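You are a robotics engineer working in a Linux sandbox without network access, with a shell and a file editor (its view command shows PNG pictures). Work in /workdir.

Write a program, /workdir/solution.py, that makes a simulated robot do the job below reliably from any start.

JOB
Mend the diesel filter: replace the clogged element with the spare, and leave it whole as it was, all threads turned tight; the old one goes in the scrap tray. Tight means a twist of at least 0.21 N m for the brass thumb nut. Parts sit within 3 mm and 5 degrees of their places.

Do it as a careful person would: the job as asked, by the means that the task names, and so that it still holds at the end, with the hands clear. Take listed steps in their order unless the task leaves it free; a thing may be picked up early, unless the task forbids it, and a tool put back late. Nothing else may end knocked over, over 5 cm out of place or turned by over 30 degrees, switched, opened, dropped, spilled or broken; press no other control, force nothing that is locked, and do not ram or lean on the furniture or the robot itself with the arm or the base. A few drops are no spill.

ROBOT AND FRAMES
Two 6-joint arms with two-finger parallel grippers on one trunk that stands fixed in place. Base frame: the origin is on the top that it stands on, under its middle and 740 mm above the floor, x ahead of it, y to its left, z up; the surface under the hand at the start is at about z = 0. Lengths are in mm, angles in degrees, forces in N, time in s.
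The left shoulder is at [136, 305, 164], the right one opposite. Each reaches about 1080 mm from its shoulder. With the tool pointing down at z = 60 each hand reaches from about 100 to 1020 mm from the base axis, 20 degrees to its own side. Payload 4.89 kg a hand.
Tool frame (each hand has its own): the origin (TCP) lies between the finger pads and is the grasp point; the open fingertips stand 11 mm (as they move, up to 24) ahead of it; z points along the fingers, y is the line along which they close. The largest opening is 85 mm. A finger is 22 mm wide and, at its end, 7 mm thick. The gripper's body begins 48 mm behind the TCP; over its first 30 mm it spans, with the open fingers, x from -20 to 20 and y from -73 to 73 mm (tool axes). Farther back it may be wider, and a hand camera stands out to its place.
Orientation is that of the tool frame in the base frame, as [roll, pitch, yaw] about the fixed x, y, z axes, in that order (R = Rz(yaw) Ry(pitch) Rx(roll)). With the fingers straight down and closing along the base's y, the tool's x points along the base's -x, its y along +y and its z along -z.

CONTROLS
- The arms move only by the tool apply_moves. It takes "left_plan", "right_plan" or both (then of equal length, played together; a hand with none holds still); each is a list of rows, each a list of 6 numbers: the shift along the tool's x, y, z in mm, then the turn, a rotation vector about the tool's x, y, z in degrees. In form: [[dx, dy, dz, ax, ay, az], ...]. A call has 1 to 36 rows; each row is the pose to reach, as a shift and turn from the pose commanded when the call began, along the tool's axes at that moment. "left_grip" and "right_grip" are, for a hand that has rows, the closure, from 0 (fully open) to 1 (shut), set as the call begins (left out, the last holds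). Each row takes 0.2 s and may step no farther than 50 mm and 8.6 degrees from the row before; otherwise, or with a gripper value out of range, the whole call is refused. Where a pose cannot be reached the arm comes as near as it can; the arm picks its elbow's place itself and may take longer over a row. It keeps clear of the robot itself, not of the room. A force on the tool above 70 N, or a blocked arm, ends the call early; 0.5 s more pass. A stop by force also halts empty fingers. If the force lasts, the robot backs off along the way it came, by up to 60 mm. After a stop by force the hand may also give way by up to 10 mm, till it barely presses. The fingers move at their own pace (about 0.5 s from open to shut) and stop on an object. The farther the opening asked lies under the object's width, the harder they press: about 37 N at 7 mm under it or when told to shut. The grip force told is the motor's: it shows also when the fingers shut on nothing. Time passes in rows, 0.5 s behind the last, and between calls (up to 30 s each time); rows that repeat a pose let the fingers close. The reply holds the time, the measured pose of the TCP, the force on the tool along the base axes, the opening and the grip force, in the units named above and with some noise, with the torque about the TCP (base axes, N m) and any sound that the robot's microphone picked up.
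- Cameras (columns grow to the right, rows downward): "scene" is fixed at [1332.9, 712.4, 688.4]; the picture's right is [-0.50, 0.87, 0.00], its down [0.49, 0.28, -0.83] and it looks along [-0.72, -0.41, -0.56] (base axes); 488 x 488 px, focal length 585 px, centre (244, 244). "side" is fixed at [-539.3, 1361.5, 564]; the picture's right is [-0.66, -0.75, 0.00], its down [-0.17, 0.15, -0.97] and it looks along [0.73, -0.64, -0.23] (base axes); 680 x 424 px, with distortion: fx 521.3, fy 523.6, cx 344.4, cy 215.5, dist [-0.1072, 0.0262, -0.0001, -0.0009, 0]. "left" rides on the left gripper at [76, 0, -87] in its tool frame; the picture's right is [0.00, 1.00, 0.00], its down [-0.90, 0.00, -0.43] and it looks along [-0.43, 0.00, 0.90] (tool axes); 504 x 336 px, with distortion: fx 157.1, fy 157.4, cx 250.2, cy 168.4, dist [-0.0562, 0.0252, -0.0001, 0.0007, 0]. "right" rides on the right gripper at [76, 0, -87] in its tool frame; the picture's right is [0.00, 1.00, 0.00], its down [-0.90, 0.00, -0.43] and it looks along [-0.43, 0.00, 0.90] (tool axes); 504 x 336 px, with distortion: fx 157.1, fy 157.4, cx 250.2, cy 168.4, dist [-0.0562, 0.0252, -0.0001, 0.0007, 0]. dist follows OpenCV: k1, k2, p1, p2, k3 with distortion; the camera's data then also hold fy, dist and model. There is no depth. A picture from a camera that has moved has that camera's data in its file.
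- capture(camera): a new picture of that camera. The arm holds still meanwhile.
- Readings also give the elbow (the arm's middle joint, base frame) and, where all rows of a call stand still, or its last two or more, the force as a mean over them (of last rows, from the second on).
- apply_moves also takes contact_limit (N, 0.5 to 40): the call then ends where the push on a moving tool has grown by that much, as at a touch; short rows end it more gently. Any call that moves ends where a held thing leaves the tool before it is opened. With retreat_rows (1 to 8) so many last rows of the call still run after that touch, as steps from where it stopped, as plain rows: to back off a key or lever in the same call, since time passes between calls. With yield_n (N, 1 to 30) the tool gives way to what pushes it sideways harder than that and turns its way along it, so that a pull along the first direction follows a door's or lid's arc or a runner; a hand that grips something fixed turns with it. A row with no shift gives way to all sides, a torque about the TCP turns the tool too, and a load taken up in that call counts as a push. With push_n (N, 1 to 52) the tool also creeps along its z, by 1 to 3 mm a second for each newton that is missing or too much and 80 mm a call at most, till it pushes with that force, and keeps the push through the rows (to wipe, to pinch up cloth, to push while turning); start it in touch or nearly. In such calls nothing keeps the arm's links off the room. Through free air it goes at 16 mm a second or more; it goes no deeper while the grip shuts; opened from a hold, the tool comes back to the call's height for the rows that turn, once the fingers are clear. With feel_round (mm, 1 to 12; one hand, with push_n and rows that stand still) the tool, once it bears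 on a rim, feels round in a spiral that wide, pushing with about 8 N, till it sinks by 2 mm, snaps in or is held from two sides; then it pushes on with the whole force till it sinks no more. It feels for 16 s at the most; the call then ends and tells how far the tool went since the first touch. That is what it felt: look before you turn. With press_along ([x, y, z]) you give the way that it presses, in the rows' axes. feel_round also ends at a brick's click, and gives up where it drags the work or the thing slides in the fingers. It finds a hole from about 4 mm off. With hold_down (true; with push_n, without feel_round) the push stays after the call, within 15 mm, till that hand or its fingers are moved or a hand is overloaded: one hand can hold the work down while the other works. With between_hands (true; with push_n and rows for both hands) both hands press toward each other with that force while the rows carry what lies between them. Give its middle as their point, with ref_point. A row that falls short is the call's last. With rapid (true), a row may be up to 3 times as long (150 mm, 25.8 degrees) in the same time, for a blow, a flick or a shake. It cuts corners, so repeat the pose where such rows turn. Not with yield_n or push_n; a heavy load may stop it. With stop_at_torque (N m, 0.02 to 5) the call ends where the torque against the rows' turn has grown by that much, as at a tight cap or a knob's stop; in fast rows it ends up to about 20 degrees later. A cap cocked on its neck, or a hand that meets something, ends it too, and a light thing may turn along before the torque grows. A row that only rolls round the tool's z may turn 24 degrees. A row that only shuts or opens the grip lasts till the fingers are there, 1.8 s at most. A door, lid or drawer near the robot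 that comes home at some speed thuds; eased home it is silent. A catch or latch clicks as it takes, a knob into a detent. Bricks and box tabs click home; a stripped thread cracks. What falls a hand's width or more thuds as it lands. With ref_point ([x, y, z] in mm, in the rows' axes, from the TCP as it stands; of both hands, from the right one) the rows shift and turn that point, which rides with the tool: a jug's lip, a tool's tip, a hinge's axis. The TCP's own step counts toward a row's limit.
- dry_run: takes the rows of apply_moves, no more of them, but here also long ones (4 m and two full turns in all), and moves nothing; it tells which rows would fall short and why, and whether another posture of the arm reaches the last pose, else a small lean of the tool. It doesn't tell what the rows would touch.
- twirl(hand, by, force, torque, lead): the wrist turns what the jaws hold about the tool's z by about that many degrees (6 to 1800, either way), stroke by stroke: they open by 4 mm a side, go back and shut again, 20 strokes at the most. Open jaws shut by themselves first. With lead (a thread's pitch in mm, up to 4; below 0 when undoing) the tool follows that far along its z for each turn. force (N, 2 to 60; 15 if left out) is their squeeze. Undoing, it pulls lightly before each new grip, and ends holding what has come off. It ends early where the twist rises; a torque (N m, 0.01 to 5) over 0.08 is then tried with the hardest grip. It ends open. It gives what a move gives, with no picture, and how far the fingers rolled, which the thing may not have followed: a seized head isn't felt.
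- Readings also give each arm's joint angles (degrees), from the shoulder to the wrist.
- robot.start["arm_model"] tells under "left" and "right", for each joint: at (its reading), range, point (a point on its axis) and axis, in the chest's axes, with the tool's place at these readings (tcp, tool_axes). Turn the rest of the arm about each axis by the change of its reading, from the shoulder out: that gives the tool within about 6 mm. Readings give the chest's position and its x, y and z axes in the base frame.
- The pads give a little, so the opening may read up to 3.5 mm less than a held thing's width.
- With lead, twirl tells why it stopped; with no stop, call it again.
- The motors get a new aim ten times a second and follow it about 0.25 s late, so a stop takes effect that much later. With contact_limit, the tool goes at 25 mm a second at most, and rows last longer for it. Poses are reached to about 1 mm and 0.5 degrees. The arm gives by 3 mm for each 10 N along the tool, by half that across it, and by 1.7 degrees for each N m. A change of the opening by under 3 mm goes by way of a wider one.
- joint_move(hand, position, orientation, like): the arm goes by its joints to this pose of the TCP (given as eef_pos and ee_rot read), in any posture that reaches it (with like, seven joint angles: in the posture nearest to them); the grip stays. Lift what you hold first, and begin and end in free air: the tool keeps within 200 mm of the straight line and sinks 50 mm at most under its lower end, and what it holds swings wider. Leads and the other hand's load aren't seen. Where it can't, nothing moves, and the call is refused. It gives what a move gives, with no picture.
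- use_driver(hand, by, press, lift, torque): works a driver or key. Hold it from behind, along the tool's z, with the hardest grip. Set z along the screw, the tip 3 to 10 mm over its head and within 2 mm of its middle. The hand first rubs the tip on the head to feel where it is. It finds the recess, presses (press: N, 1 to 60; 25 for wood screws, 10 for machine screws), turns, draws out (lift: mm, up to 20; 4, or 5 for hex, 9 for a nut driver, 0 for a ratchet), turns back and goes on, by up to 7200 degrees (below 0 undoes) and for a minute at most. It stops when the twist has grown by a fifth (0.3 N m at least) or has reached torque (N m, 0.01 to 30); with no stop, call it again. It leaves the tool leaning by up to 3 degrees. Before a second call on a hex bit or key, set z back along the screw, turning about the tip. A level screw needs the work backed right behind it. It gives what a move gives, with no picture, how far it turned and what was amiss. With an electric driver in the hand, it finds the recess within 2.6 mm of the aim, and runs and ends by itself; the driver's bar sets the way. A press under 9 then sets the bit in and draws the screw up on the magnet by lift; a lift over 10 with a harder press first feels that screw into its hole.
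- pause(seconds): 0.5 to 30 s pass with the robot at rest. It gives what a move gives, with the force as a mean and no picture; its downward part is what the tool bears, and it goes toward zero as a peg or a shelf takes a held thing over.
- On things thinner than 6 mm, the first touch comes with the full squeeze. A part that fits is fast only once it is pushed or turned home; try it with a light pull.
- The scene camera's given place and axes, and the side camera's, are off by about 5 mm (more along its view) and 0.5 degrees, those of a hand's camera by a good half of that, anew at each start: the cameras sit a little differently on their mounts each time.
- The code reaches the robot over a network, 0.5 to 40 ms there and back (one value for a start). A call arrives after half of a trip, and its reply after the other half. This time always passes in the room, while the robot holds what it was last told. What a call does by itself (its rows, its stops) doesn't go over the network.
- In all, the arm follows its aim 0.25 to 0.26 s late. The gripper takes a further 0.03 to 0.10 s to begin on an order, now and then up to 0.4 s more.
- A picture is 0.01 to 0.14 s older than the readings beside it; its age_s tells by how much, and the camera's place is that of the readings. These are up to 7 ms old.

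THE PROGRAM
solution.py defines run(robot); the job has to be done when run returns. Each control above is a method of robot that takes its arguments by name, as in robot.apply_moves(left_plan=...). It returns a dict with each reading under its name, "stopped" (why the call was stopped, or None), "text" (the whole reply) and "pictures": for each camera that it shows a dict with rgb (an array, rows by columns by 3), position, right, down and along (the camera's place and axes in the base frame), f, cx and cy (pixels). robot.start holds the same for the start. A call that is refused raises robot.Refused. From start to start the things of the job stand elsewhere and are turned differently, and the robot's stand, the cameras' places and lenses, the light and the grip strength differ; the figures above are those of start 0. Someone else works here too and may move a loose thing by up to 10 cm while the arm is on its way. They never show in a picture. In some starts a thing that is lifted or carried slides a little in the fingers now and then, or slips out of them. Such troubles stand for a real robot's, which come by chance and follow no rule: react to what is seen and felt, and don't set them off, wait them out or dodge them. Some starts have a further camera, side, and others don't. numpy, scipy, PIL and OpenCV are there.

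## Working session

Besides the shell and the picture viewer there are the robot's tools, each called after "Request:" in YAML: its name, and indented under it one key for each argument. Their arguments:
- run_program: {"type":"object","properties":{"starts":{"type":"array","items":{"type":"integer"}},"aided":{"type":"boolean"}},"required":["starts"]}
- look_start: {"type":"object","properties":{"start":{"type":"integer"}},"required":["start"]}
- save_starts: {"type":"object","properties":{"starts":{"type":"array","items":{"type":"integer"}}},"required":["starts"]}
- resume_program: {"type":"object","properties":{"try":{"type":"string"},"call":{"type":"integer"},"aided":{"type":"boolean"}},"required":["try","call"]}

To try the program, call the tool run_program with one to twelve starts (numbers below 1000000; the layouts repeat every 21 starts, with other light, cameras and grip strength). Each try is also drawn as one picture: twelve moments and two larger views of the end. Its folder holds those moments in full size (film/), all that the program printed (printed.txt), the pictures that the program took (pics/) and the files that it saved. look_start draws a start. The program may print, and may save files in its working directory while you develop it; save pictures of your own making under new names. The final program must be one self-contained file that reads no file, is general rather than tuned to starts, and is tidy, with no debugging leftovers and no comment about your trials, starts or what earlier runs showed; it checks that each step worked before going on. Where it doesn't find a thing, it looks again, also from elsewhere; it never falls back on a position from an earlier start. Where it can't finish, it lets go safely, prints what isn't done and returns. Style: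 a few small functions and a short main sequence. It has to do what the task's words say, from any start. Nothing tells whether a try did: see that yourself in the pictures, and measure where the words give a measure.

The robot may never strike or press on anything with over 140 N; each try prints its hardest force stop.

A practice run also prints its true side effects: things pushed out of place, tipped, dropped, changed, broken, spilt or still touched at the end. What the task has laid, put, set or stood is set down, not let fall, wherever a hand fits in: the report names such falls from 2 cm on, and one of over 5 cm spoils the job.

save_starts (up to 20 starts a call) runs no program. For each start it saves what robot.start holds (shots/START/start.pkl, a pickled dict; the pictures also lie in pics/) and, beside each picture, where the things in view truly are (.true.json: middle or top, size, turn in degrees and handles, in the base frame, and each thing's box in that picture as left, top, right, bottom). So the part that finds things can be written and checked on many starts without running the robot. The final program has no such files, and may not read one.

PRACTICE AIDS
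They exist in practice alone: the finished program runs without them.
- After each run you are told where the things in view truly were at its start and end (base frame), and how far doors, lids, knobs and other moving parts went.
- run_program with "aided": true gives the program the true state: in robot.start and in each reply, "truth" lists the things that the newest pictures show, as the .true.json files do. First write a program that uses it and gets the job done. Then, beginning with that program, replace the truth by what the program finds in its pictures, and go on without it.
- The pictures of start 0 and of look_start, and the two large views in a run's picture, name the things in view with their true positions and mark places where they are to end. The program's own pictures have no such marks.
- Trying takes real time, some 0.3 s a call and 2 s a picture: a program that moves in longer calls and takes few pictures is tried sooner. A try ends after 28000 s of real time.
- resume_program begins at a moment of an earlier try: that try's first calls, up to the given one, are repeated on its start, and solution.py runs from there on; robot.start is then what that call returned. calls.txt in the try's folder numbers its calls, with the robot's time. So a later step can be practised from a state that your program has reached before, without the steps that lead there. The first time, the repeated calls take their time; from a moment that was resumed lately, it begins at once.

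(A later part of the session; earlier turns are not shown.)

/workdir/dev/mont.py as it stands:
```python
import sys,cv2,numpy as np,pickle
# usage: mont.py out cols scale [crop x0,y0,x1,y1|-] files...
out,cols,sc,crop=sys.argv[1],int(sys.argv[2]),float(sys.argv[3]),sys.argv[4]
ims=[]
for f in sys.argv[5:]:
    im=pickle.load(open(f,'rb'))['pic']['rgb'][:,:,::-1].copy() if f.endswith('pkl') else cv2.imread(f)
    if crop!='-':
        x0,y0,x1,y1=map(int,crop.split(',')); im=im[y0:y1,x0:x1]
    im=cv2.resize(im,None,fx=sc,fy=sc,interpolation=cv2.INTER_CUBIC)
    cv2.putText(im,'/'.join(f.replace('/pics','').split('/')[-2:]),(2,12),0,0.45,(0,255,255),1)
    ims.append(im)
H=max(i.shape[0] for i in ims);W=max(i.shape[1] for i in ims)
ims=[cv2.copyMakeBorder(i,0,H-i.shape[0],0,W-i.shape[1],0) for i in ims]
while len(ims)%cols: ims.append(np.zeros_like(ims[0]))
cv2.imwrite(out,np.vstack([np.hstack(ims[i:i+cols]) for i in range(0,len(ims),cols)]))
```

Request:
run_program:
  starts: [1,2,3,5]
  aided: true

```text
start 1: the program ran to its end; ended at 359 s after 292 calls; force stops 1, the hardest at 86 N; side effects: none; picture: runs/012_start1/film.png
truly, at the start (base frame, mm): spare middle [769.0, 415.0, 32.0], turned -41.0 degrees; filter cover middle [830.0, 320.0, 76.0], turned -180.0 degrees; brass thumb nut middle [830.0, 320.0, 124.0], turned -180.0 degrees; scrap tray top [639.0, 328.0, 4.0], turned -16.0 degrees; model boat leaflet middle [469.0, -20.0, 133.0], turned -90.0 degrees; cabin roof middle [322.0, -20.0, 21.0], turned -90.0 degrees; blue cabin middle [290.0, 390.0, 17.0], turned -90.0 degrees
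truly, at the end (base frame, mm): spare middle [731.0, 326.0, 37.0], turned -54.0 degrees; filter cover middle [825.0, 320.0, 83.0], turned 167.0 degrees; brass thumb nut middle [830.0, 320.0, 131.0], turned 77.0 degrees; clogged element middle [638.0, 329.0, 36.0], turned -180.0 degrees; scrap tray top [638.0, 328.0, 4.0], turned -16.0 degrees; diesel filter leaflet middle [848.0, 134.0, 133.0], turned -180.0 degrees; scrap tray middle [638.0, 328.0, 15.0], turned 164.0 degrees; model boat leaflet middle [469.0, -20.0, 133.0], turned -90.0 degrees; cabin roof middle [322.0, -20.0, 21.0], turned -90.0 degrees; fuse box leaflet middle [820.0, -81.0, 133.0], turned 0.0 degrees; nutcracker middle [1270.0, 260.0, 196.0], turned 180.0 degrees
nd): the force on the tool changed by as much 
    enter 257.2 [830.4 319.7 119.8] F [0.2, 0.5, -0.5] Tz 0.0 gap 58.7 34.8 stopped in row 5 (left hand): the force on the tool changed by as much 
    feel 270.1 [824.6 319.9 112.6] F [0.1, -0.05, 4.46] Tz 0.0 gap 58.7 34.4 stopped in row 2 (left hand): it sank and bears again, or is held from {'the left tool went since the first touch': [-5.9, 0.3, -7.4]}
42 cover entered t 270.1 [825.0, 320.0, 84.0] tilt 8 rel [-0.4  0.2 28.6] gap 58.7
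    seat 271.3 [824.6 320.  112.6] F [-0.7, 0.3, 1.3] Tz -0.01 gap 58.7 34.8 stopped in row 3 (left hand): the force on the tool changed by as much 
43 cover seated t 271.3 [825.0, 320.0, 84.0] tilt 8 rel [-0.4  0.1 28.6] gap 58.7
44 cover done t 273.7 [824.0, 320.0, 83.0] tilt 7 rel [ 7.2  0.4 91.8] gap 81.5
45 nut hover t 279.1 [525.0, 433.0, 8.0] tilt 0 rel [-0.7  4.1 56.6] gap 85.2
    approach 281.6 [525.7 433.1  38. ] F [-0.4, 0.4, 0.0] Tz 0.0 gap 54.4 0.0  
46 nut around t 284.4 [525.0, 433.0, 8.0] tilt 0 rel [ 0.6  0.1 18.6] gap 54.4
    grip 285.6 [525.  434.1  26.7] F [-0.11, 0.02, -0.07] Tz -0.04 gap 31.3 34.8  
47 nut gripped t 285.6 [525.0, 434.0, 8.0] tilt 0 rel [-0.  -0.1 18.7] gap 31.3
48 nut lifted t 287.9 [524.0, 434.0, 151.0] tilt 0 rel [-0.1 -0.2 19.2] gap 31.3
err [-1.4 -0.6]
49 nut over t 297.5 [830.0, 321.0, 143.0] tilt 1 rel [ 0.3  0.2 19.2] gap 31.3
    enter 302.9 [829.1 319.8 153.7] F [2.6, 0.8, -1.6] Tz 0.01 gap 31.3 34.9 stopped in row 5 (left hand): the force on the tool changed by as much 
    feel 320.2 [829.7 320.  150.9] F [0.23, 0.12, 4.46] Tz 0.03 gap 30.9 34.8  {'the left tool went since the first touch': [0.3, 0.1, -0.5]}
50 nut entered t 320.2 [830.0, 320.0, 132.0] tilt 1 rel [-0.4  0.1 18.9] gap 30.9
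    first 322.4 [821.5 316.5 148.6] F [-23.1, -7.8, 8.1] Tz 0.83 gap 31.9 35.0  
    pushed 334.4 [807.8 316.6 150.3] F [-5.8, -1.1, 0.3] Tz 0.09 gap 18.3 25.9 stopped in row 9 (left hand): the force on the tool passed its limit a {'stops so far': '1, the hardest at 86 N'}
    stroke1 349.0 [830.3 319.9 150.6] F [-0.3, -0.6, 0.3] Tz 0.08 gap 31.2 35.0 stopped in row 3 (left hand): the torque grew by the amount asked; the {'stops so far': '1, the hardest at 86 N'}
51 nut seat t 349.0 [830.0, 320.0, 131.0] tilt 0 rel [-0.3  0.1 19.6] gap 31.2
    twist 356.5 [830.4 320.  147.4] F [1.73, -0.71, 13.19] Tz 0.39 gap 31.3 33.1  {'stops so far': '1, the hardest at 86 N'}
52 nut end t 358.8 [830.0, 320.0, 131.0] tilt 0 rel [-0.7  0.4 69.1] gap 60.2

start 2: the program ran to its end; ended at 412 s after 330 calls; force stops 0; side effects: none; picture: runs/012_start2/film.png
truly, at the start (base frame, mm): spare middle [827.0, 450.0, 32.0], turned -113.0 degrees; filter cover middle [830.0, 320.0, 76.0], turned -180.0 degrees; brass thumb nut middle [830.0, 320.0, 124.0], turned -180.0 degrees; scrap tray top [619.0, 379.0, 4.0], turned -28.0 degrees; model boat leaflet middle [469.0, -20.0, 133.0], turned -90.0 degrees; cabin roof middle [322.0, -20.0, 21.0], turned -90.0 degrees; roof rest middle [322.0, -20.0, 6.0], turned -90.0 degrees; model hull middle [205.0, -20.0, 26.0], turned -90.0 degrees; scrap tray middle [619.0, 379.0, 15.0], turned 152.0 degrees; red cabin middle [290.0, 280.0, 21.0], turned -90.0 degrees; blue cabin middle [290.0, 390.0, 17.0], turned -90.0 degrees
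truly, at the end (base frame, mm): spare middle [830.0, 319.0, 67.0], turned -112.0 degrees; filter cover middle [830.0, 320.0, 76.0], turned -180.0 degrees; brass thumb nut middle [830.0, 320.0, 123.0], turned 81.0 degrees; clogged element middle [618.0, 380.0, 36.0], turned 179.0 degrees; scrap tray top [619.0, 379.0, 4.0], turned -28.0 degrees; diesel filter leaflet middle [860.0, 135.0, 133.0], turned -179.0 degrees; scrap tray middle [619.0, 379.0, 15.0], turned 152.0 degrees; model boat leaflet middle [469.0, -20.0, 133.0], turned -90.0 degrees; cabin roof middle [322.0, -20.0, 21.0], turned -90.0 degrees; model hull middle [205.0, -20.0, 26.0], turned -90.0 degrees; fuse box leaflet middle [820.0, -81.0, 133.0], turned 0.0 degrees; nutcracker middle [1270.0, 260.0, 196.0], turned 180.0 degrees; red cabin middle [290.0, 280.0, 21.0], turned -90.0 degrees
58.6
40 cover lifted t 254.7 [449.0, 298.0, 187.0] tilt 0 rel [-0.4  0.3 28.7] gap 58.6
err [ 0.2 -0. ]
41 cover over t 262.8 [830.0, 319.0, 177.0] tilt 0 rel [-0.4  0.1 28.5] gap 58.6
    skirt 266.4 [830.6 319.7 126.7] F [-0.1, 0.7, -1.0] Tz 0.02 gap 58.6 41.6  
    enter 272.1 [829.4 319.9 110.4] F [-1.0, 1.0, -1.3] Tz 0.03 gap 58.6 42.5  
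42 cover entered t 272.1 [830.0, 320.0, 82.0] tilt 0 rel [-0.7  0.1 28.4] gap 58.6
    seat 274.2 [829.7 320.1 103.7] F [0.3, 0.5, 0.8] Tz -0.01 gap 58.6 41.6 stopped in row 6 (left hand): the force on the tool changed by as much 
43 cover seated t 274.2 [830.0, 320.0, 76.0] tilt 0 rel [-0.2 -0.1 27.7] gap 58.6
44 cover done t 276.7 [830.0, 320.0, 76.0] tilt 0 rel [-0.4 -1.9 98.6] gap 81.5
45 nut hover t 281.6 [525.0, 430.0, 8.0] tilt 0 rel [ 0.4  1.9 59.1] gap 85.3
    approach 284.0 [524.9 429.4  40. ] F [-0.7, 0.4, 0.6] Tz -0.02 gap 54.4 0.0  
46 nut around t 286.8 [525.0, 430.0, 8.0] tilt 0 rel [-0.2 -0.  19.3] gap 54.4
    grip 287.7 [524.7 430.1  27.4] F [0.13, 0.22, 0.47] Tz -0.01 gap 31.0 41.5  
47 nut gripped t 287.7 [525.0, 430.0, 8.0] tilt 1 rel [-0.3 -0.  19.4] gap 31.0
48 nut lifted t 290.1 [525.0, 431.0, 154.0] tilt 1 rel [-0.4 -0.2 20.3] gap 31.0
err [0.8 0.5]
49 nut over t 298.0 [830.0, 320.0, 143.0] tilt 1 rel [-0.4 -0.3 19.3] gap 31.0
    enter 303.3 [830.4 320.  150.9] F [-2.5, -1.5, -1.6] Tz 0.03 gap 31.0 41.4 stopped in row 6 (left hand): the force on the tool changed by as much 
50 nut entered t 303.3 [830.0, 320.0, 131.0] tilt 0 rel [ 0.3  0.  19.9] gap 31.0
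    first 305.4 [830.  320.1 150.4] F [-4.4, -1.0, 4.3] Tz 0.06 gap 31.0 41.5  
    pushed 318.3 [830.6 320.2 149.5] F [0.3, -0.6, 2.5] Tz 0.02 gap 31.7 42.0  
    stroke1 332.2 [830.1 320.1 147.2] F [-2.0, -2.0, 0.8] Tz 0.04 gap 31.6 42.1  
    stroke2 346.9 [829.7 319.8 147.4] F [0.4, -0.4, -0.2] Tz 0.01 gap 31.0 42.3  
    stroke3 362.6 [829.6 319.9 147.1] F [-4.7, 1.2, 0.8] Tz -0.02 gap 31.6 41.7  
    stroke4 377.3 [830.  320.1 143.6] F [0.9, -1.3, 0.7] Tz 0.0 gap 31.4 41.9  
    stroke5 391.1 [830.4 320.1 142.5] F [3.6, 0.8, 1.1] Tz 0.0 gap 30.6 41.6  
    stroke6 402.6 [829.8 319.5 143.5] F [0.3, 0.7, 0.6] Tz -0.13 gap 31.5 41.9 stopped in row 11 (left hand): the torque grew by the amount asked; th 
51 nut seat t 402.6 [830.0, 320.0, 123.0] tilt 0 rel [-0.5  0.1 20.5] gap 31.5
    twist 409.9 [830.1 320.2 142.7] F [-0.66, -1.36, 2.7] Tz 0.39 gap 31.5 41.2  
52 nut end t 411.9 [830.0, 320.0, 123.0] tilt 0 rel [ 1.  -0.6 75.2] gap 60.7

start 3: the program ran to its end; ended at 403 s after 324 calls; force stops 0; side effects: none; picture: runs/012_start3/film.png
truly, at the start (base frame, mm): spare middle [947.0, 318.0, 32.0], turned 99.0 degrees; filter cover middle [830.0, 320.0, 76.0], turned -180.0 degrees; brass thumb nut middle [830.0, 320.0, 124.0], turned -180.0 degrees; scrap tray top [626.0, 345.0, 4.0], turned -5.0 degrees; model boat leaflet middle [469.0, -20.0, 133.0], turned -90.0 degrees; cabin roof middle [322.0, -20.0, 21.0], turned -90.0 degrees; model hull middle [205.0, -20.0, 26.0], turned -90.0 degrees; blue cabin middle [290.0, 390.0, 17.0], turned -90.0 degrees; red cabin middle [290.0, 280.0, 21.0], turned -90.0 degrees
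truly, at the end (base frame, mm): spare middle [830.0, 319.0, 67.0], turned 99.0 degrees; filter cover middle [830.0, 319.0, 76.0], turned -179.0 degrees; brass thumb nut middle [830.0, 320.0, 123.0], turned 82.0 degrees; clogged element middle [626.0, 345.0, 36.0], turned -180.0 degrees; scrap tray top [626.0, 345.0, 4.0], turned -5.0 degrees; diesel filter leaflet middle [844.0, 132.0, 133.0], turned -180.0 degrees; scrap tray middle [626.0, 345.0, 15.0], turned 175.0 degrees; model boat leaflet middle [469.0, -20.0, 133.0], turned -90.0 degrees; cabin roof middle [322.0, -20.0, 21.0], turned -90.0 degrees; model hull middle [205.0, -20.0, 26.0], turned -90.0 degrees; fuse box leaflet middle [820.0, -81.0, 133.0], turned 0.0 degrees; nutcracker middle [1270.0, 260.0, 196.0], turned 180.0 degrees; red cabin middle [290.0, 280.0, 21.0], turned -90.0 degrees
truly, parts that move: nutcracker lever turns from 0 (shut) to 76 (open) degrees: -0 at the start, -0 to -0 on the way, -0 at the end
left hand): the force on the tool changed by as much 
42 cover entered t 255.4 [830.0, 319.0, 88.0] tilt 0 rel [ 1.2  0.1 29.9] gap 58.8
    slide 256.4 [831.1 319.  111.3] F [0.2, 0.2, -2.0] Tz 0.01 gap 58.8 41.0  
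    seat 258.4 [831.2 318.9 104.8] F [-1.1, 0.4, 0.5] Tz 0.01 gap 58.8 40.4 stopped in row 6 (left hand): the force on the tool changed by as much 
43 cover seated t 258.4 [830.0, 319.0, 76.0] tilt 0 rel [ 1.2  0.1 28.8] gap 58.8
44 cover done t 261.1 [830.0, 319.0, 76.0] tilt 0 rel [ 1.3 -1.  98.7] gap 81.4
45 nut hover t 266.3 [526.0, 432.0, 8.0] tilt 0 rel [ 1.6  2.2 57.2] gap 85.2
    approach 268.8 [525.8 432.8  39.9] F [-0.4, 0.2, 0.8] Tz -0.02 gap 53.9 0.0  
46 nut around t 271.7 [526.0, 432.0, 8.0] tilt 0 rel [-0.7 -0.2 18.9] gap 54.4
    grip 272.7 [525.3 432.2  26.9] F [0.04, 0.09, 0.29] Tz 0.01 gap 30.7 40.4  
47 nut gripped t 272.7 [526.0, 432.0, 8.0] tilt 0 rel [-0.7 -0.2 18.9] gap 30.7
48 nut lifted t 275.0 [525.0, 432.0, 156.0] tilt 0 rel [-0.9 -0.1 19.2] gap 30.7
err [0.6 1.5]
49 nut over t 282.1 [830.0, 320.0, 141.0] tilt 0 rel [-0.2  0.1 19.7] gap 30.7
    enter 287.5 [830.1 320.8 154.5] F [-0.1, -0.1, 0.6] Tz 0.0 gap 30.7 41.0 stopped in row 5 (left hand): the force on the tool changed by as much 
    feel 292.3 [829.8 320.1 150.5] F [-0.74, -1.36, 4.39] Tz -0.05 gap 30.7 40.9 stopped in row 2 (left hand): it sank and bears again, or is held from {'the left tool went since the first touch': [0.0, 0.0, -0.1]}
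50 nut entered t 292.3 [830.0, 320.0, 131.0] tilt 0 rel [-0.2 -0.1 19.5] gap 30.7
    first 294.5 [830.1 319.8 149.8] F [-0.4, 0.7, 2.4] Tz 0.02 gap 30.7 40.9  
    pushed 307.3 [830.5 320.1 147.8] F [-0.5, -1.7, 3.5] Tz 0.02 gap 31.4 40.8  
    stroke1 321.4 [830.  320.  145.8] F [-2.3, 2.0, 3.1] Tz 0.06 gap 31.8 40.8  
    stroke2 335.9 [830.  320.1 144. ] F [0.3, -0.9, 2.7] Tz 0.01 gap 30.9 40.9  
    stroke3 350.0 [830.1 320.  142.7] F [2.0, -2.9, -0.3] Tz 0.05 gap 31.6 41.1  
    stroke4 365.2 [829.9 320.1 142.4] F [0.8, -0.1, 0.1] Tz 0.04 gap 32.0 41.0  
    stroke5 381.3 [829.9 319.9 142.3] F [4.0, 1.2, -0.8] Tz 0.0 gap 30.9 40.8  
    stroke6 393.5 [830.1 320.5 142.1] F [1.6, -0.3, 0.6] Tz -0.08 gap 31.6 40.8 stopped in row 11 (left hand): the torque grew by the amount asked; th 
51 nut seat t 393.5 [830.0, 320.0, 123.0] tilt 0 rel [ 0.5 -0.1 19.1] gap 31.6
    twist 400.6 [829.9 320.1 143.3] F [-0.14, 0.19, 0.11] Tz 0.4 gap 31.3 40.8  
52 nut end t 402.7 [830.0, 320.0, 123.0] tilt 0 rel [-0.9 -1.9 75.9] gap 59.5

start 5: the program ran to its end; ended at 218 s after 184 calls; force stops 0; side effects: none; picture: runs/012_start5/film.png
truly, at the start (base frame, mm): spare middle [992.0, 305.0, 32.0], turned 166.0 degrees; filter cover middle [830.0, 320.0, 76.0], turned -180.0 degrees; brass thumb nut middle [830.0, 320.0, 124.0], turned -180.0 degrees; scrap tray top [633.0, 409.0, 4.0], turned -6.0 degrees; model boat leaflet middle [469.0, -20.0, 133.0], turned -90.0 degrees; cabin roof middle [322.0, -20.0, 21.0], turned -90.0 degrees; roof rest middle [322.0, -20.0, 6.0], turned -90.0 degrees; scrap tray middle [633.0, 409.0, 15.0], turned 174.0 degrees; model hull middle [205.0, -20.0, 26.0], turned -90.0 degrees; blue cabin middle [290.0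, 390.0, 17.0], turned -90.0 degrees
truly, at the end (base frame, mm): spare middle [829.0, 320.0, 67.0], turned 166.0 degrees; pressure ring middle [416.0, 431.0, 6.0], turned -180.0 degrees; filter cover middle [450.0, 299.0, 41.0], turned 180.0 degrees; brass thumb nut middle [524.0, 431.0, 8.0], turned 105.0 degrees; clogged element middle [633.0, 410.0, 36.0], turned -179.0 degrees; scrap tray top [633.0, 409.0, 4.0], turned -6.0 degrees; model boat leaflet middle [469.0, -20.0, 133.0], turned -90.0 degrees; scrap tray middle [633.0, 409.0, 15.0], turned 174.0 degrees; blue cabin middle [290.0, 390.0, 17.0], turned -90.0 degrees; red cabin middle [290.0, 280.0, 21.0], turned -90.0 degrees; cabin roof middle [322.0, -20.0, 21.0], turned -90.0 degrees; model hull middle [205.0, -20.0, 26.0], turned -90.0 degrees
truly, parts that move: nutcracker lever turns from 0 (shut) to 76 (open) degrees: -0 at the start, -0 to -0 on the way, -0 at the end; kitchen scale tare button slides from 0 (shut) to 2 (open) mm: -0 at the start, -0 to -0 on the way, -0 at the end
nged by as much 
20 old parked t 152.1 [633.0, 410.0, 36.0] tilt 0 rel [ 0.   2.3 84.2] gap 65.9
21 spare hover t 158.0 [992.0, 305.0, 32.0] tilt 0 rel [10.3  1.7 79.1] gap 84.7
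    approach 161.4 [988.2 303.2  67.6] F [-1.0, 0.1, 0.2] Tz 0.02 gap 65.4 0.1  
22 spare around t 164.2 [992.0, 305.0, 32.0] tilt 0 rel [ 8.8 -0.3 23.7] gap 65.9
    grip 165.1 [992.2 305.3  57.4] F [0.0, -0.01, -0.04] Tz 0.02 gap 42.6 42.5  
23 spare gripped t 165.1 [993.0, 305.0, 32.0] tilt 0 rel [ 7.9 -0.3 24.2] gap 42.6
24 spare lifted t 167.6 [959.0, 305.0, 178.0] tilt 0 rel [ 8.7  0.1 23.8] gap 42.6
err [-1.2 -1. ]
25 spare over t 175.9 [830.0, 320.0, 167.0] tilt 0 rel [ 8.7  0.3 23.3] gap 42.6
    enter 181.1 [828.7 319.2 184.8] F [0.8, -0.5, 0.5] Tz -0.01 gap 42.6 42.3 stopped in row 5 (left hand): the force on the tool changed by as much 
    feel 189.4 [829.5 319.2 105.2] F [0.48, 0.73, -0.19] Tz -0.01 gap 42.6 42.2  {'the left tool went since the first touch': [1.2, 0.3, -79.5]}
26 spare entered t 189.4 [830.0, 319.0, 80.0] tilt 1 rel [ 7.8 -0.4 24. ] gap 42.6
    slide 190.3 [829.7 319.5  97.8] F [0.3, 0.2, -0.1] Tz 0.02 gap 42.6 42.3  
    seat 192.0 [829.3 319.7  92.8] F [-0.1, 1.5, 1.4] Tz 0.04 gap 42.6 42.5 stopped in row 5 (left hand): the force on the tool changed by as much 
27 spare seated t 192.0 [829.0, 320.0, 67.0] tilt 1 rel [ 8.9  0.2 24.2] gap 42.6
28 spare done t 194.8 [829.0, 320.0, 67.0] tilt 0 rel [  1.5  -0.2 107.5] gap 66.4
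29 ring hover t 201.6 [419.0, 430.0, 6.0] tilt 0 rel [ 0.9 -0.7 57.8] gap 85.1
    approach 204.0 [418.9 430.9  39.3] F [0.5, 0.5, 0.5] Tz 0.01 gap 55.3 0.1  
30 ring around t 205.8 [419.0, 430.0, 6.0] tilt 0 rel [ 0.3 -0.1 19.9] gap 55.3
    grip 206.8 [419.2 430.   25.9] F [0.08, -0.05, 0.01] Tz -0.03 gap 32.5 44.0  
31 ring gripped t 206.8 [419.0, 430.0, 6.0] tilt 0 rel [ 0.1  0.  19.9] gap 32.5
LOST ring lift
finger_gap: 85.0
right_grip_force: 0.0
right_joint angles: [36.7, 2.5, 0.0, 83.2, 85.7, 90.0, 36.7]
right_elbow: [70.9, -400.4, 587.7]
left joints allow a turn about the tool's z of: [150.0, -190.0]
chest position: [-0.0, 0.1, 164.3]
chest axes: [[1.0, 0.0, 0.0], [0.0, 1.0, 0.0], [0.0, 0.0, 1.0]]
stopped in row 4 (left hand): the held thing left the tool; the commanded pose is now the measured one
{'name': 'pressure ring', 'centre': [416.0, 431.0, 6.0], 'size': [34.0, 32.0, 12.0], 'yaw': -180.0, 'tilt': 0, 'foot_top_z': [0.0, 12.0]}
32 ring lost t 209.5 [416.0, 431.0, 6.0] tilt 0 rel [  1.2   1.9 165.7] gap 21.2
gave up
```

```bash
cd /workdir; sed 's/stopped in row \([0-9]*\) (left hand): the force on the tool changed by as much/CONTACT\1/' runs/012_start1/printed.txt | cut -c1-170 | head -84
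```

```text
1 nut A t 2.4 [830.0, 320.0, 124.0] tilt 0 rel [ -0.5   1.5 176.5] gap 85.1
2 nut B t 3.5 [830.0, 320.0, 124.0] tilt 0 rel [ 0.8 -0.3 46.4] gap 85.1
    pull4 59.4 [830.1 320.  148.7] F [1.1, 0.2, -0.7] Tz 0.01 gap 31.9 34.5 CONTACT2 
    pull5 72.2 [830.2 319.9 149.9] F [0.2, -0.6, 0.3] Tz 0.06 gap 31.5 34.4 CONTACT2 
    pull6 84.9 [829.5 319.2 159.1] F [-0.6, 0.2, 0.0] Tz -0.02 gap 31.2 35.0  
3 nut lifted t 88.5 [830.0, 320.0, 158.0] tilt 0 rel [ 0.1  0.  20. ] gap 31.2
4 nut low t 92.3 [524.0, 432.0, 34.0] tilt 0 rel [ 0.8  0.1 20. ] gap 31.2
    set 94.5 [525.2 432.7  27. ] F [0.0, -0.4, 0.0] Tz -0.01 gap 31.2 34.6 CONTACT7 
5 nut parked t 96.2 [525.0, 433.0, 8.0] tilt 0 rel [-1.4  2.7 56.6] gap 54.3
6 cover onstud t 100.3 [830.0, 320.0, 76.0] tilt 0 rel [-0.7 -1.8 97.1] gap 81.7
    grip 104.2 [830.7 319.9 105.5] F [0.24, 0.29, 0.61] Tz -0.01 gap 58.8 34.7  
7 cover gripped t 104.2 [830.0, 320.0, 76.0] tilt 0 rel [ 0.6  0.1 29.5] gap 58.8
    up 106.1 [830.3 321.2 207. ] F [-0.4, -0.4, -1.7] Tz 0.01 gap 58.8 34.7  
8 cover lifted t 106.9 [829.0, 321.0, 185.0] tilt 0 rel [ 1.6 -0.2 30. ] gap 58.8
9 cover low t 111.3 [449.0, 299.0, 66.0] tilt 0 rel [ 1.   0.3 30.4] gap 58.8
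    set 113.4 [451.3 298.6  70.6] F [1.0, -1.0, 0.4] Tz 0.01 gap 58.8 34.5 CONTACT7 
10 cover parked t 115.3 [450.0, 299.0, 41.0] tilt 0 rel [ 0.1 -0.9 89.9] gap 81.4
11 ring onstud t 120.1 [830.0, 320.0, 105.0] tilt 0 rel [-3.1 -1.2 68.4] gap 55.3
    grip 125.5 [830.1 319.6 124.8] F [-0.16, 0.23, 0.25] Tz 0.02 gap 32.3 35.2  
12 ring gripped t 125.5 [830.0, 320.0, 105.0] tilt 0 rel [ 0.2  0.5 19.8] gap 32.3
    up 126.7 [828.8 319.9 162.4] F [0.5, -0.3, -0.6] Tz 0.03 gap 32.3 35.0  
13 ring lifted t 127.5 [829.0, 320.0, 152.0] tilt 0 rel [-0.1  0.  19.5] gap 32.3
14 ring low t 131.5 [419.0, 431.0, 32.0] tilt 1 rel [ 0.3  0.4 20.3] gap 32.3
    set 133.7 [419.9 430.   25.8] F [0.3, -0.5, 0.6] Tz -0.01 gap 32.3 35.1 CONTACT7 
15 ring parked t 135.3 [420.0, 430.0, 6.0] tilt 0 rel [ 0.8  0.1 57. ] gap 55.5
16 old onstud t 139.9 [830.0, 320.0, 67.0] tilt 0 rel [ -1.6   2.1 108.6] gap 66.4
    grip 143.8 [830.6 320.6  93. ] F [-0.21, 0.09, 0.48] Tz 0.0 gap 44.0 34.5  
17 old gripped t 143.8 [830.0, 321.0, 67.0] tilt 0 rel [ 0.6  0.5 26. ] gap 44.0
    up 145.7 [829.8 319.6 195.9] F [0.3, 0.3, 0.3] Tz -0.03 gap 44.0 34.7  
18 old lifted t 146.5 [829.0, 319.0, 176.0] tilt 0 rel [ 0.4  0.2 26.4] gap 44.0
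19 old low t 149.4 [637.0, 329.0, 60.0] tilt 0 rel [ 0.8 -0.2 26.5] gap 44.0
    set 151.4 [638.7 329.3  62.1] F [-0.2, -0.5, 0.8] Tz -0.02 gap 44.0 34.4 CONTACT7 
20 old parked t 153.4 [638.0, 329.0, 36.0] tilt 0 rel [ 1.3  1.6 82.1] gap 65.9
21 spare hover t 158.6 [769.0, 415.0, 32.0] tilt 0 rel [ 1.   1.8 82. ] gap 85.2
    approach 161.9 [769.9 413.5  68.9] F [0.3, -0.3, 0.0] Tz 0.06 gap 65.8 0.0  
22 spare around t 164.7 [769.0, 415.0, 32.0] tilt 0 rel [ 0.5 -0.  25.6] gap 65.8
    grip 165.7 [769.4 415.   57.7] F [-0.01, 0.16, 0.36] Tz -0.02 gap 42.9 35.1  
23 spare gripped t 165.7 [769.0, 415.0, 32.0] tilt 0 rel [ 0.5 -0.  25.7] gap 42.9
24 spare lifted t 168.3 [767.0, 416.0, 158.0] tilt 2 rel [ 0.9  0.5 44.6] gap 42.3
err [-1.8 -1.4]
25 spare over t 175.2 [816.0, 320.0, 151.0] tilt 32 rel [14.5  0.1 40.6] gap 42.3
    enter 179.2 [827.8 318.5 187.2] F [-0.9, -0.2, -0.9] Tz -0.02 gap 42.3 34.1 CONTACT3 
    feel 186.8 [809.9 318.2 157.1] F [-3.78, -0.01, 3.75] Tz 0.0 gap 42.3 33.6 stopped in row 2 (left hand): it sank and bears again, or is held from {'the left tool went
26 spare entered t 186.8 [792.0, 318.0, 118.0] tilt 36 rel [15.2 -0.2 40.2] gap 42.3
    slide 189.4 [808.4 317.9 104.3] F [0.3, -0.9, 11.9] Tz -0.02 gap 42.3 33.9  
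    seat 190.5 [808.3 318.  104.2] F [0.1, -0.6, -0.1] Tz -0.01 gap 42.3 33.8 CONTACT3 
27 spare seated t 190.5 [790.0, 318.0, 66.0] tilt 38 rel [15.6 -0.  39.4] gap 42.3
28 spare done t 193.2 [790.0, 318.0, 66.0] tilt 38 rel [ 39.4  -1.2 109.2] gap 66.9
29 ring hover t 198.8 [420.0, 430.0, 6.0] tilt 0 rel [-2.4 -1.  56.7] gap 85.2
    approach 201.3 [418.4 430.1  38. ] F [0.5, 0.1, -0.3] Tz 0.03 gap 55.2 0.1  
30 ring around t 204.1 [420.0, 430.0, 6.0] tilt 0 rel [-0.3  0.3 19.5] gap 55.2
    grip 205.1 [419.7 429.8  25.7] F [0.29, -0.02, 0.28] Tz 0.02 gap 32.5 35.2  
31 ring gripped t 205.1 [420.0, 430.0, 6.0] tilt 0 rel [-0.3  0.2 19.7] gap 32.5
32 ring lifted t 207.6 [420.0, 430.0, 155.0] tilt 0 rel [ 0.3  0.2 16.7] gap 32.5
err [ 0.1 -2.3]
33 ring over t 216.0 [830.0, 319.0, 147.0] tilt 0 rel [ 0.5 -0.2 14.3] gap 32.5
    enter 220.9 [829.8 318.5 148.5] F [0.0, 0.8, 0.8] Tz 0.04 gap 32.5 34.8 CONTACT7 
34 ring entered t 220.9 [829.0, 318.0, 134.0] tilt 0 rel [ 0.8 -0.5 14.5] gap 32.5
    slide 222.1 [829.9 319.4 131.4] F [0.7, 2.0, 1.3] Tz -0.01 gap 32.5 34.5  
    seat 223.8 [829.8 319.5 121.8] F [3.6, 2.0, 1.3] Tz 0.01 gap 32.5 34.8  
35 ring seated t 223.8 [829.0, 320.0, 107.0] tilt 0 rel [ 0.8  0.5 14.8] gap 32.5
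36 ring done t 226.3 [830.0, 320.0, 92.0] tilt 8 rel [-0.9 -1.4 81.6] gap 55.1
37 cover hover t 232.6 [450.0, 299.0, 41.0] tilt 0 rel [ 1.7 -0.9 91.6] gap 84.8
    approach 235.9 [450.  298.4  82.5] F [0.4, -0.1, 0.4] Tz 0.02 gap 81.3 0.1  
38 cover around t 237.7 [450.0, 299.0, 41.0] tilt 0 rel [ 0.2  0.5 29.1] gap 81.3
    grip 238.7 [450.2 298.6  70.3] F [-0.48, -0.2, 0.72] Tz 0.02 gap 58.7 34.7  
39 cover gripped t 238.7 [450.0, 298.0, 41.0] tilt 0 rel [ 0.1 -0.5 29.3] gap 58.7
40 cover lifted t 241.0 [448.0, 297.0, 186.0] tilt 0 rel [ 0.1 -0.5 29.5] gap 58.7
err [0.9 0. ]
41 cover over t 249.3 [831.0, 320.0, 173.0] tilt 0 rel [-0.4 -0.  31.7] gap 58.7
    skirt 251.9 [831.4 320.  163.6] F [0.7, 0.5, 0.6] Tz 0.01 gap 58.7 35.1 CONTACT6 
    enter 257.2 [830.4 319.7 119.8] F [0.2, 0.5, -0.5] Tz 0.0 gap 58.7 34.8 CONTACT5 
    feel 270.1 [824.6 319.9 112.6] F [0.1, -0.05, 4.46] Tz 0.0 gap 58.7 34.4 stopped in row 2 (left hand): it sank and bears again, or is held from {'the left tool went s
42 cover entered t 270.1 [825.0, 320.0, 84.0] tilt 8 rel [-0.4  0.2 28.6] gap 58.7
    seat 271.3 [824.6 320.  112.6] F [-0.7, 0.3, 1.3] Tz -0.01 gap 58.7 34.8 CONTACT3 
43 cover seated t 271.3 [825.0, 320.0, 84.0] tilt 8 rel [-0.4  0.1 28.6] gap 58.7
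44 cover done t 273.7 [824.0, 320.0, 83.0] tilt 7 rel [ 7.2  0.4 91.8] gap 81.5
45 nut hover t 279.1 [525.0, 433.0, 8.0] tilt 0 rel [-0.7  4.1 56.6] gap 85.2
    approach 281.6 [525.7 433.1  38. ] F [-0.4, 0.4, 0.0] Tz 0.0 gap 54.4 0.0  
46 nut around t 284.4 [525.0, 433.0, 8.0] tilt 0 rel [ 0.6  0.1 18.6] gap 54.4
    grip 285.6 [525.  434.1  26.7] F [-0.11, 0.02, -0.07] Tz -0.04 gap 31.3 34.8  
47 nut gripped t 285.6 [525.0, 434.0, 8.0] tilt 0 rel [-0.  -0.1 18.7] gap 31.3
48 nut lifted t 287.9 [524.0, 434.0, 151.0] tilt 0 rel [-0.1 -0.2 19.2] gap 31.3
err [-1.4 -0.6]
```

```bash
cd /workdir; for s in 2 3 5; do echo == $s; grep -E '^[0-9]+ .*(gripped|lifted|low|over|parked|hover)|MOVED' runs/012_start$s/printed.txt | grep -v onstud | sed 's/ t [0-9.]* / /; s/\.0\b//g' | cut -c1-90 | awk '{printf "%s | ", $0; if (NR%2==0) print ""}'; echo; done; tail -12 runs/012_start5/calls.txt | cut -c1-200
```

```text
== 2
3 nut lifted [830, 320, 158] tilt 0 rel [ 0.5 -0.4 19.3] gap 31.3 | 4 nut low [526, 429, 32] tilt 0 rel [ 0.   0.3 19.2] gap 31.3 | 
5 nut parked [525, 430, 8] tilt 0 rel [-2.7  2.1 57.2] gap 53.9 | 7 cover gripped [830, 320, 76] tilt 0 rel [-0.2  0.1 29.3] gap 58.7 | 
8 cover lifted [831, 320, 185] tilt 0 rel [-0.1 -0.5 30. ] gap 58.7 | 9 cover low [448, 299, 67] tilt 0 rel [-0.3  0.4 29.9] gap 58.7 | 
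10 cover parked [451, 300, 41] tilt 0 rel [-3.   0.7 90.1] gap 81.2 | 12 ring gripped [830, 320, 105] tilt 0 rel [ 0.7  0.2 20.3] gap 32.5 | 
13 ring lifted [830, 318, 151] tilt 0 rel [ 0.3 -0.4 20.4] gap 32.5 | 14 ring low [419, 429, 32] tilt 0 rel [ 0.8  0.4 20. ] gap 32.5 | 
15 ring parked [420, 430, 6] tilt 0 rel [ 0.6  0.8 55.2] gap 55.1 | 17 old gripped [830, 319, 67] tilt 0 rel [-0.1 -0.1 25.3] gap 44.2 | 
18 old lifted [830, 323, 178] tilt 0 rel [-0.6  0.5 24.9] gap 44.2 | 19 old low [621, 378, 58] tilt 0 rel [ 0.1  0.2 25.5] gap 44.2 | 
20 old parked [618, 380, 36] tilt 0 rel [ 0.8  1.1 83.2] gap 66 | 21 spare hover [827, 450, 32] tilt 0 rel [ 1.5  2.6 81.9] gap 84.8 | 
23 spare gripped [827, 449, 32] tilt 0 rel [-0.1  0.  24.9] gap 43.8 | 24 spare lifted [826, 449, 178] tilt 0 rel [ 0.5  0.1 24.6] gap 43.8 | 
25 spare over [830, 320, 167] tilt 0 rel [-0.1 -0.4 25. ] gap 43.8 | 29 ring hover [420, 430, 6] tilt 0 rel [-0.8  1.3 56.1] gap 85.3 | 
31 ring gripped [419, 430, 6] tilt 0 rel [ 1.1  0.1 20.9] gap 32.4 | 32 ring lifted [419, 429, 150] tilt 0 rel [ 0.9 -0.2 20.7] gap 32.4 | 
33 ring over [830, 320, 140] tilt 0 rel [ 0.7 -0.2 20.9] gap 32.4 | 37 cover hover [451, 300, 41] tilt 0 rel [-0.1 -2.7 90.9] gap 85 | 
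38 cover around [451, 300, 41] tilt 0 rel [-0.6  0.3 27.7] gap 81.2 | 39 cover gripped [451, 300, 41] tilt 0 rel [-0.6  0.3 27.8] gap 58.6 | 
40 cover lifted [449, 298, 187] tilt 0 rel [-0.4  0.3 28.7] gap 58.6 | 41 cover over [830, 319, 177] tilt 0 rel [-0.4  0.1 28.5] gap 58.6 | 
42 cover entered [830, 320, 82] tilt 0 rel [-0.7  0.1 28.4] gap 58.6 | 43 cover seated [830, 320, 76] tilt 0 rel [-0.2 -0.1 27.7] gap 58.6 | 
44 cover done [830, 320, 76] tilt 0 rel [-0.4 -1.9 98.6] gap 81.5 | 45 nut hover [525, 430, 8] tilt 0 rel [ 0.4  1.9 59.1] gap 85.3 | 
47 nut gripped [525, 430, 8] tilt 1 rel [-0.3 -0.  19.4] gap 31 | 48 nut lifted [525, 431, 154] tilt 1 rel [-0.4 -0.2 20.3] gap 31 | 
49 nut over [830, 320, 143] tilt 1 rel [-0.4 -0.3 19.3] gap 31 | 
== 3
3 nut lifted [829, 320, 158] tilt 0 rel [ 0.4  0.2 20.6] gap 30.9 | 4 nut low [525, 431, 32] tilt 0 rel [ 0.6  0.3 21.1] gap 30.9 | 
5 nut parked [526, 432, 8] tilt 0 rel [-2.9  1.9 55. ] gap 54.1 | 7 cover gripped [830, 320, 76] tilt 0 rel [ 0.   0.2 29.4] gap 58.8 | 
8 cover lifted [829, 322, 185] tilt 0 rel [ 0.2  0.3 29.8] gap 58.8 | 9 cover low [449, 299, 64] tilt 0 rel [ 0.4 -0.3 29.8] gap 58.8 | 
10 cover parked [451, 300, 41] tilt 0 rel [-1.2  0.1 89.9] gap 81.1 | 12 ring gripped [830, 319, 105] tilt 0 rel [ 0.1 -0.6 20.4] gap 32.5 | 
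13 ring lifted [829, 320, 150] tilt 0 rel [-0.5 -0.2 20.8] gap 32.5 | 14 ring low [419, 427, 34] tilt 0 rel [-0.2  0.1 20.5] gap 32.5 | 
15 ring parked [420, 430, 6] tilt 0 rel [-1.8 -0.6 55.9] gap 55.7 | 17 old gripped [830, 321, 67] tilt 0 rel [-0.3  0.6 24.2] gap 43.8 | 
18 old lifted [829, 320, 178] tilt 0 rel [-0.8  0.6 24.3] gap 43.8 | 19 old low [626, 347, 61] tilt 0 rel [-0.8 -0.1 23.6] gap 43.8 | 
20 old parked [626, 345, 36] tilt 0 rel [-0.9 -0.4 83. ] gap 66 | 21 spare hover [947, 318, 32] tilt 0 rel [ 4.4 -0.9 82.3] gap 84.7 | 
23 spare gripped [947, 318, 32] tilt 0 rel [ 4.3  0.1 24.9] gap 43 | 24 spare lifted [931, 317, 178] tilt 0 rel [ 4.4  0.  24.9] gap 43 | 
25 spare over [830, 319, 166] tilt 0 rel [ 4.1 -0.2 25. ] gap 43 | 29 ring hover [420, 430, 6] tilt 0 rel [ 2.8  0.2 56.3] gap 85.2 | 
31 ring gripped [420, 430, 6] tilt 0 rel [ 0.2 -0.2 20. ] gap 32.2 | 32 ring lifted [419, 429, 149] tilt 0 rel [ 0.4  0.4 20.1] gap 32.2 | 
33 ring over [830, 320, 141] tilt 0 rel [ 0.3 -0.2 20.2] gap 32.2 | 37 cover hover [451, 300, 41] tilt 0 rel [ 0.8  2.3 89.5] gap 85.3 | 
38 cover around [451, 300, 41] tilt 0 rel [ 0.8  0.4 28.8] gap 81.2 | 39 cover gripped [451, 301, 41] tilt 0 rel [ 1.1  0.3 28.8] gap 58.8 | 
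40 cover lifted [450, 301, 184] tilt 0 rel [ 1.2 -0.2 29.7] gap 58.8 | 41 cover over [829, 321, 175] tilt 0 rel [ 0.8 -0.1 29.3] gap 58.8 | 
42 cover entered [830, 319, 88] tilt 0 rel [ 1.2  0.1 29.9] gap 58.8 | 43 cover seated [830, 319, 76] tilt 0 rel [ 1.2  0.1 28.8] gap 58.8 | 
44 cover done [830, 319, 76] tilt 0 rel [ 1.3 -1.  98.7] gap 81.4 | 45 nut hover [526, 432, 8] tilt 0 rel [ 1.6  2.2 57.2] gap 85.2 | 
47 nut gripped [526, 432, 8] tilt 0 rel [-0.7 -0.2 18.9] gap 30.7 | 48 nut lifted [525, 432, 156] tilt 0 rel [-0.9 -0.1 19.2] gap 30.7 | 
49 nut over [830, 320, 141] tilt 0 rel [-0.2  0.1 19.7] gap 30.7 | 
== 5
3 nut lifted [830, 318, 159] tilt 0 rel [ 0.6 -0.1 19.6] gap 31.6 | 4 nut low [524, 429, 34] tilt 0 rel [ 0.1  0.2 19.4] gap 30.9 | 
5 nut parked [524, 431, 8] tilt 0 rel [ 0.8  0.8 57.4] gap 54.2 | 7 cover gripped [830, 319, 76] tilt 0 rel [-0.3 -0.2 28.7] gap 58.9 | 
8 cover lifted [828, 319, 187] tilt 0 rel [ 0.2  0.7 29.1] gap 58.9 | 9 cover low [449, 300, 67] tilt 0 rel [-0.3  0.5 29.1] gap 58.9 | 
10 cover parked [450, 299, 41] tilt 0 rel [-0.8 -1.1 90.5] gap 81.1 | 12 ring gripped [830, 320, 105] tilt 0 rel [ 0.7 -0.2 19. ] gap 32.5 | 
13 ring lifted [830, 320, 152] tilt 0 rel [ 0.2  0.2 18.9] gap 32.5 | 14 ring low [419, 429, 33] tilt 1 rel [ 0.8  0.  18.9] gap 32.5 | 
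15 ring parked [419, 430, 6] tilt 0 rel [ 0.8  0.1 55.6] gap 55.2 | 17 old gripped [830, 320, 67] tilt 0 rel [-0.1 -0.3 25.1] gap 44.1 | 
18 old lifted [831, 321, 177] tilt 0 rel [-0.4 -0.  24.8] gap 44.1 | 19 old low [631, 408, 62] tilt 0 rel [ 0.3 -0.1 25. ] gap 44.1 | 
20 old parked [633, 410, 36] tilt 0 rel [ 0.   2.3 84.2] gap 65.9 | 21 spare hover [992, 305, 32] tilt 0 rel [10.3  1.7 79.1] gap 84.7 | 
23 spare gripped [993, 305, 32] tilt 0 rel [ 7.9 -0.3 24.2] gap 42.6 | 24 spare lifted [959, 305, 178] tilt 0 rel [ 8.7  0.1 23.8] gap 42.6 | 
25 spare over [830, 320, 167] tilt 0 rel [ 8.7  0.3 23.3] gap 42.6 | 29 ring hover [419, 430, 6] tilt 0 rel [ 0.9 -0.7 57.8] gap 85.1 | 
31 ring gripped [419, 430, 6] tilt 0 rel [ 0.1  0.  19.9] gap 32.5 | 
173 207.7 s apply_moves
174 209.5 s apply_moves
175 209.5 s capture
176 209.5 s capture
177 210.7 s apply_moves
178 212.0 s apply_moves
179 214.3 s apply_moves
180 214.3 s capture
181 216.4 s apply_moves
182 216.4 s capture
183 217.7 s apply_moves
184 217.8 s capture
```

```bash
cd /workdir; python dev/mont.py /tmp/m.png 5 2.4 170,110,340,290 runs/012_start1/{023,024,025,031,032,033,039,041,047,049}_*left.pkl runs/012_start5/{003,013,018,023,025}_*left.pkl runs/012_start3/{003,008,025,033,049}_*left.pkl
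cat > dev/data.py <<'EOF'
import glob,pickle,numpy as np,cv2
def load(f):
    d=pickle.load(open(f,'rb')); t=d.get('truth') or []
    d['T']={x['name']:x for x in (t['things'] if isinstance(t,dict) else t) if 'centre' in x}; d['file']=f
    return d
def proj(pic,P):
    q=(np.asarray(P,float)-pic['position'])@np.array([pic['right'],pic['down'],pic['along']]).T
    x,y=q[...,0]/q[...,2],q[...,1]/q[...,2]; k1,k2,p1,p2,k3=pic.get('dist',[0]*5); r=x*x+y*y; g=1+r*(k1+r*(k2+r*k3))
    return np.stack([pic['f']*(x*g+2*p1*x*y+p2*(r+2*x*x))+pic['cx'],pic.get('fy',pic['f'])*(y*g+p1*(r+2*y*y)+2*p2*x*y)+pic['cy']],-1)
EOF
cat > /tmp/col.py <<'EOF'
import sys; sys.path.insert(0,'/workdir/dev')
from data import *
S={}
def px(pic,P):
    uv=np.round(proj(pic,P)).astype(int); ok=(uv[:,0]>=0)&(uv[:,0]<504)&(uv[:,1]>=0)&(uv[:,1]<215)
    return pic['rgb'][uv[ok,1],uv[ok,0]].astype(float)
def feat(c):
    L=np.log(c+8); return np.c_[L[:,0]-L[:,1],L[:,2]-L[:,1],L[:,1]]
a=np.linspace(0,6.28,24)
for run in sorted(glob.glob('/workdir/runs/01[12]_start*')):
    fs=sorted(glob.glob(run+'/*_left.pkl')); 
    d=load([f for f in fs if f.endswith('A_left.pkl')][0])
    g=np.array([[x,y,0] for x in range(700,1060,8) for y in range(260,490,8)])
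    c=px(d['pic'],g); ref=np.median(feat(c),0); print(run[-12:],np.median(c,0),ref.round(2))
    for f in fs:
        d=load(f); pic=d['pic']
        if np.allclose(d['R'][:,1],[0,1,0],atol=.1)==False: continue
        g=np.array([[x,y,0] for x in (360,380,545,1050,1070) for y in range(260,490,8)])
        g=g[np.hypot(*(g[:,:2]-pic['position'][:2]).T)<0.8*pic['position'][2]]
        g=g[np.abs(g[:,1]-d['p'][1])<60]
        if len(g) and d['p'][2]>150: S.setdefault('table',[]).append(feat(px(pic,g))-ref)
        for n,t in d['T'].items():
            if n not in('spare','brass thumb nut','pressure ring','filter cover','clogged element') or t['tilt']>2: continue
            c=np.array(t['centre']); r=t['size'][0]/2; H=t['size'][2]
            if np.hypot(*(c[:2]-d['p'][:2]))>30 or n.split()[-1][:3] not in f.replace('old','ele').replace('A_','nut').replace('G_','spa').replace('H_','spa').replace('B_','nut'): continue
            top=c+np.c_[.6*r*np.cos(a),.6*r*np.sin(a),0*a+H/2]
            S.setdefault(n+' top',[]).append(feat(px(pic,top))-ref)
            b=np.repeat(np.linspace(-.5,.5,6),4)+np.pi; z=np.tile(np.linspace(-.25,.25,4),6)*H
            S.setdefault(n+' side',[]).append(feat(px(pic,c+np.c_[r*np.cos(b),r*np.sin(b),z]))-ref)
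for k,v in S.items():
    v=np.vstack(v); print(k.ljust(24),len(v),*[np.percentile(v[:,i],[1,10,50,90,99]).round(2) for i in range(3)])
im=np.full((700,900,3),255,np.uint8); cols=[(0,0,0),(0,160,200),(0,100,120),(0,0,255),(0,0,140),(255,0,0),(140,0,0),(120,120,120),(60,60,60),(0,200,0),(0,110,0)]
for i,((k,v),c) in enumerate(zip(S.items(),cols)):
    for u in np.vstack(v): cv2.circle(im,(int(300+u[0]*350),int(450-u[1]*350)),1,c,-1)
    cv2.putText(im,k,(650,20+18*i),0,.5,c)
cv2.line(im,(300,0),(300,700),(200,200,200));cv2.line(im,(0,450),(900,450),(200,200,200))
cv2.imwrite('/tmp/m2.png',im)
EOF
python /tmp/col.py
```

```text
s/011_start1 [199. 156. 103.] [ 0.23 -0.38  5.1 ]
/011_start10 [184. 142.  96.] [ 0.24 -0.36  5.01]
/011_start13 [179. 147. 101.] [ 0.19 -0.35  5.04]
/011_start14 [185. 152. 109.] [ 0.18 -0.3   5.08]
/011_start15 [164. 126.  86.] [ 0.25 -0.35  4.9 ]
/011_start17 [163. 126.  85.] [ 0.24 -0.37  4.9 ]
/011_start19 [169. 136.  95.] [ 0.2  -0.33  4.97]
s/011_start2 [198. 155. 103.] [ 0.23 -0.38  5.09]
/011_start20 [172. 146. 104.] [ 0.15 -0.32  5.04]
s/011_start4 [149. 121.  85.] [ 0.19 -0.33  4.86]
s/011_start7 [190. 143.  94.] [ 0.27 -0.39  5.02]
s/011_start8 [166. 134.  89.] [ 0.2  -0.38  4.96]
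s/012_start1 [200. 156. 103.] [ 0.24 -0.38  5.1 ]
s/012_start2 [198. 155. 103.] [ 0.23 -0.38  5.09]
s/012_start3 [180. 149. 109.] [ 0.18 -0.28  5.06]
s/012_start5 [182. 151. 106.] [ 0.18 -0.33  5.07]
table                    1472 [-0.52 -0.03  0.    0.03  0.97] [-0.63 -0.06 -0.01  0.05  0.73] [-1.19 -0.22  0.04  0.18  0.31]
brass thumb nut top      1560 [0.01 0.08 0.11 0.16 0.41] [-1.04 -0.76 -0.66 -0.49 -0.09] [-1.66 -1.05 -0.67 -0.14 -0.03]
brass thumb nut side     1560 [-0.01  0.07  0.35  0.92  1.06] [-1.08 -0.8  -0.45  0.11  0.2 ] [-1.76 -1.52 -0.8  -0.32 -0.01]
spare top                830 [-0.16 -0.14 -0.12 -0.07  0.02] [0.06 0.17 0.23 0.27 0.29] [-0.79 -0.61 -0.33  0.01  0.21]
spare side               1152 [-0.11  0.06  0.12  0.17  0.26] [-1.1  -0.8  -0.6  -0.24  0.2 ] [-1.57 -1.14 -0.82 -0.53  0.03]
filter cover top         536 [0.47 0.6  0.84 0.93 0.98] [0.05 0.08 0.13 0.17 0.22] [-1.6  -1.32 -1.   -0.59 -0.39]
filter cover side        984 [0.49 0.65 0.82 0.93 0.97] [-0.13 -0.09 -0.03  0.04  0.1 ] [-1.39 -1.21 -1.06 -0.86 -0.7 ]
pressure ring top        1112 [-0.72 -0.65 -0.55 -0.33 -0.11] [0.23 0.6  0.73 0.77 0.8 ] [-1.72 -1.35 -0.85 -0.42  0.08]
pressure ring side       1128 [-0.67 -0.6  -0.47 -0.03  0.04] [-0.05  0.16  0.66  0.75  0.78] [-1.42 -1.09 -0.81 -0.53  0.03]
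clogged element top      303 [-0.15 -0.02  0.01  0.05  0.17] [-0.09 -0.02  0.03  0.08  0.28] [-1.77 -1.57 -1.14 -0.79 -0.08]
clogged element side     480 [-0.13 -0.1  -0.03  0.06  0.17] [-0.08  0.06  0.17  0.24  0.28] [-2.42 -2.05 -1.7  -1.33 -0.81]
```

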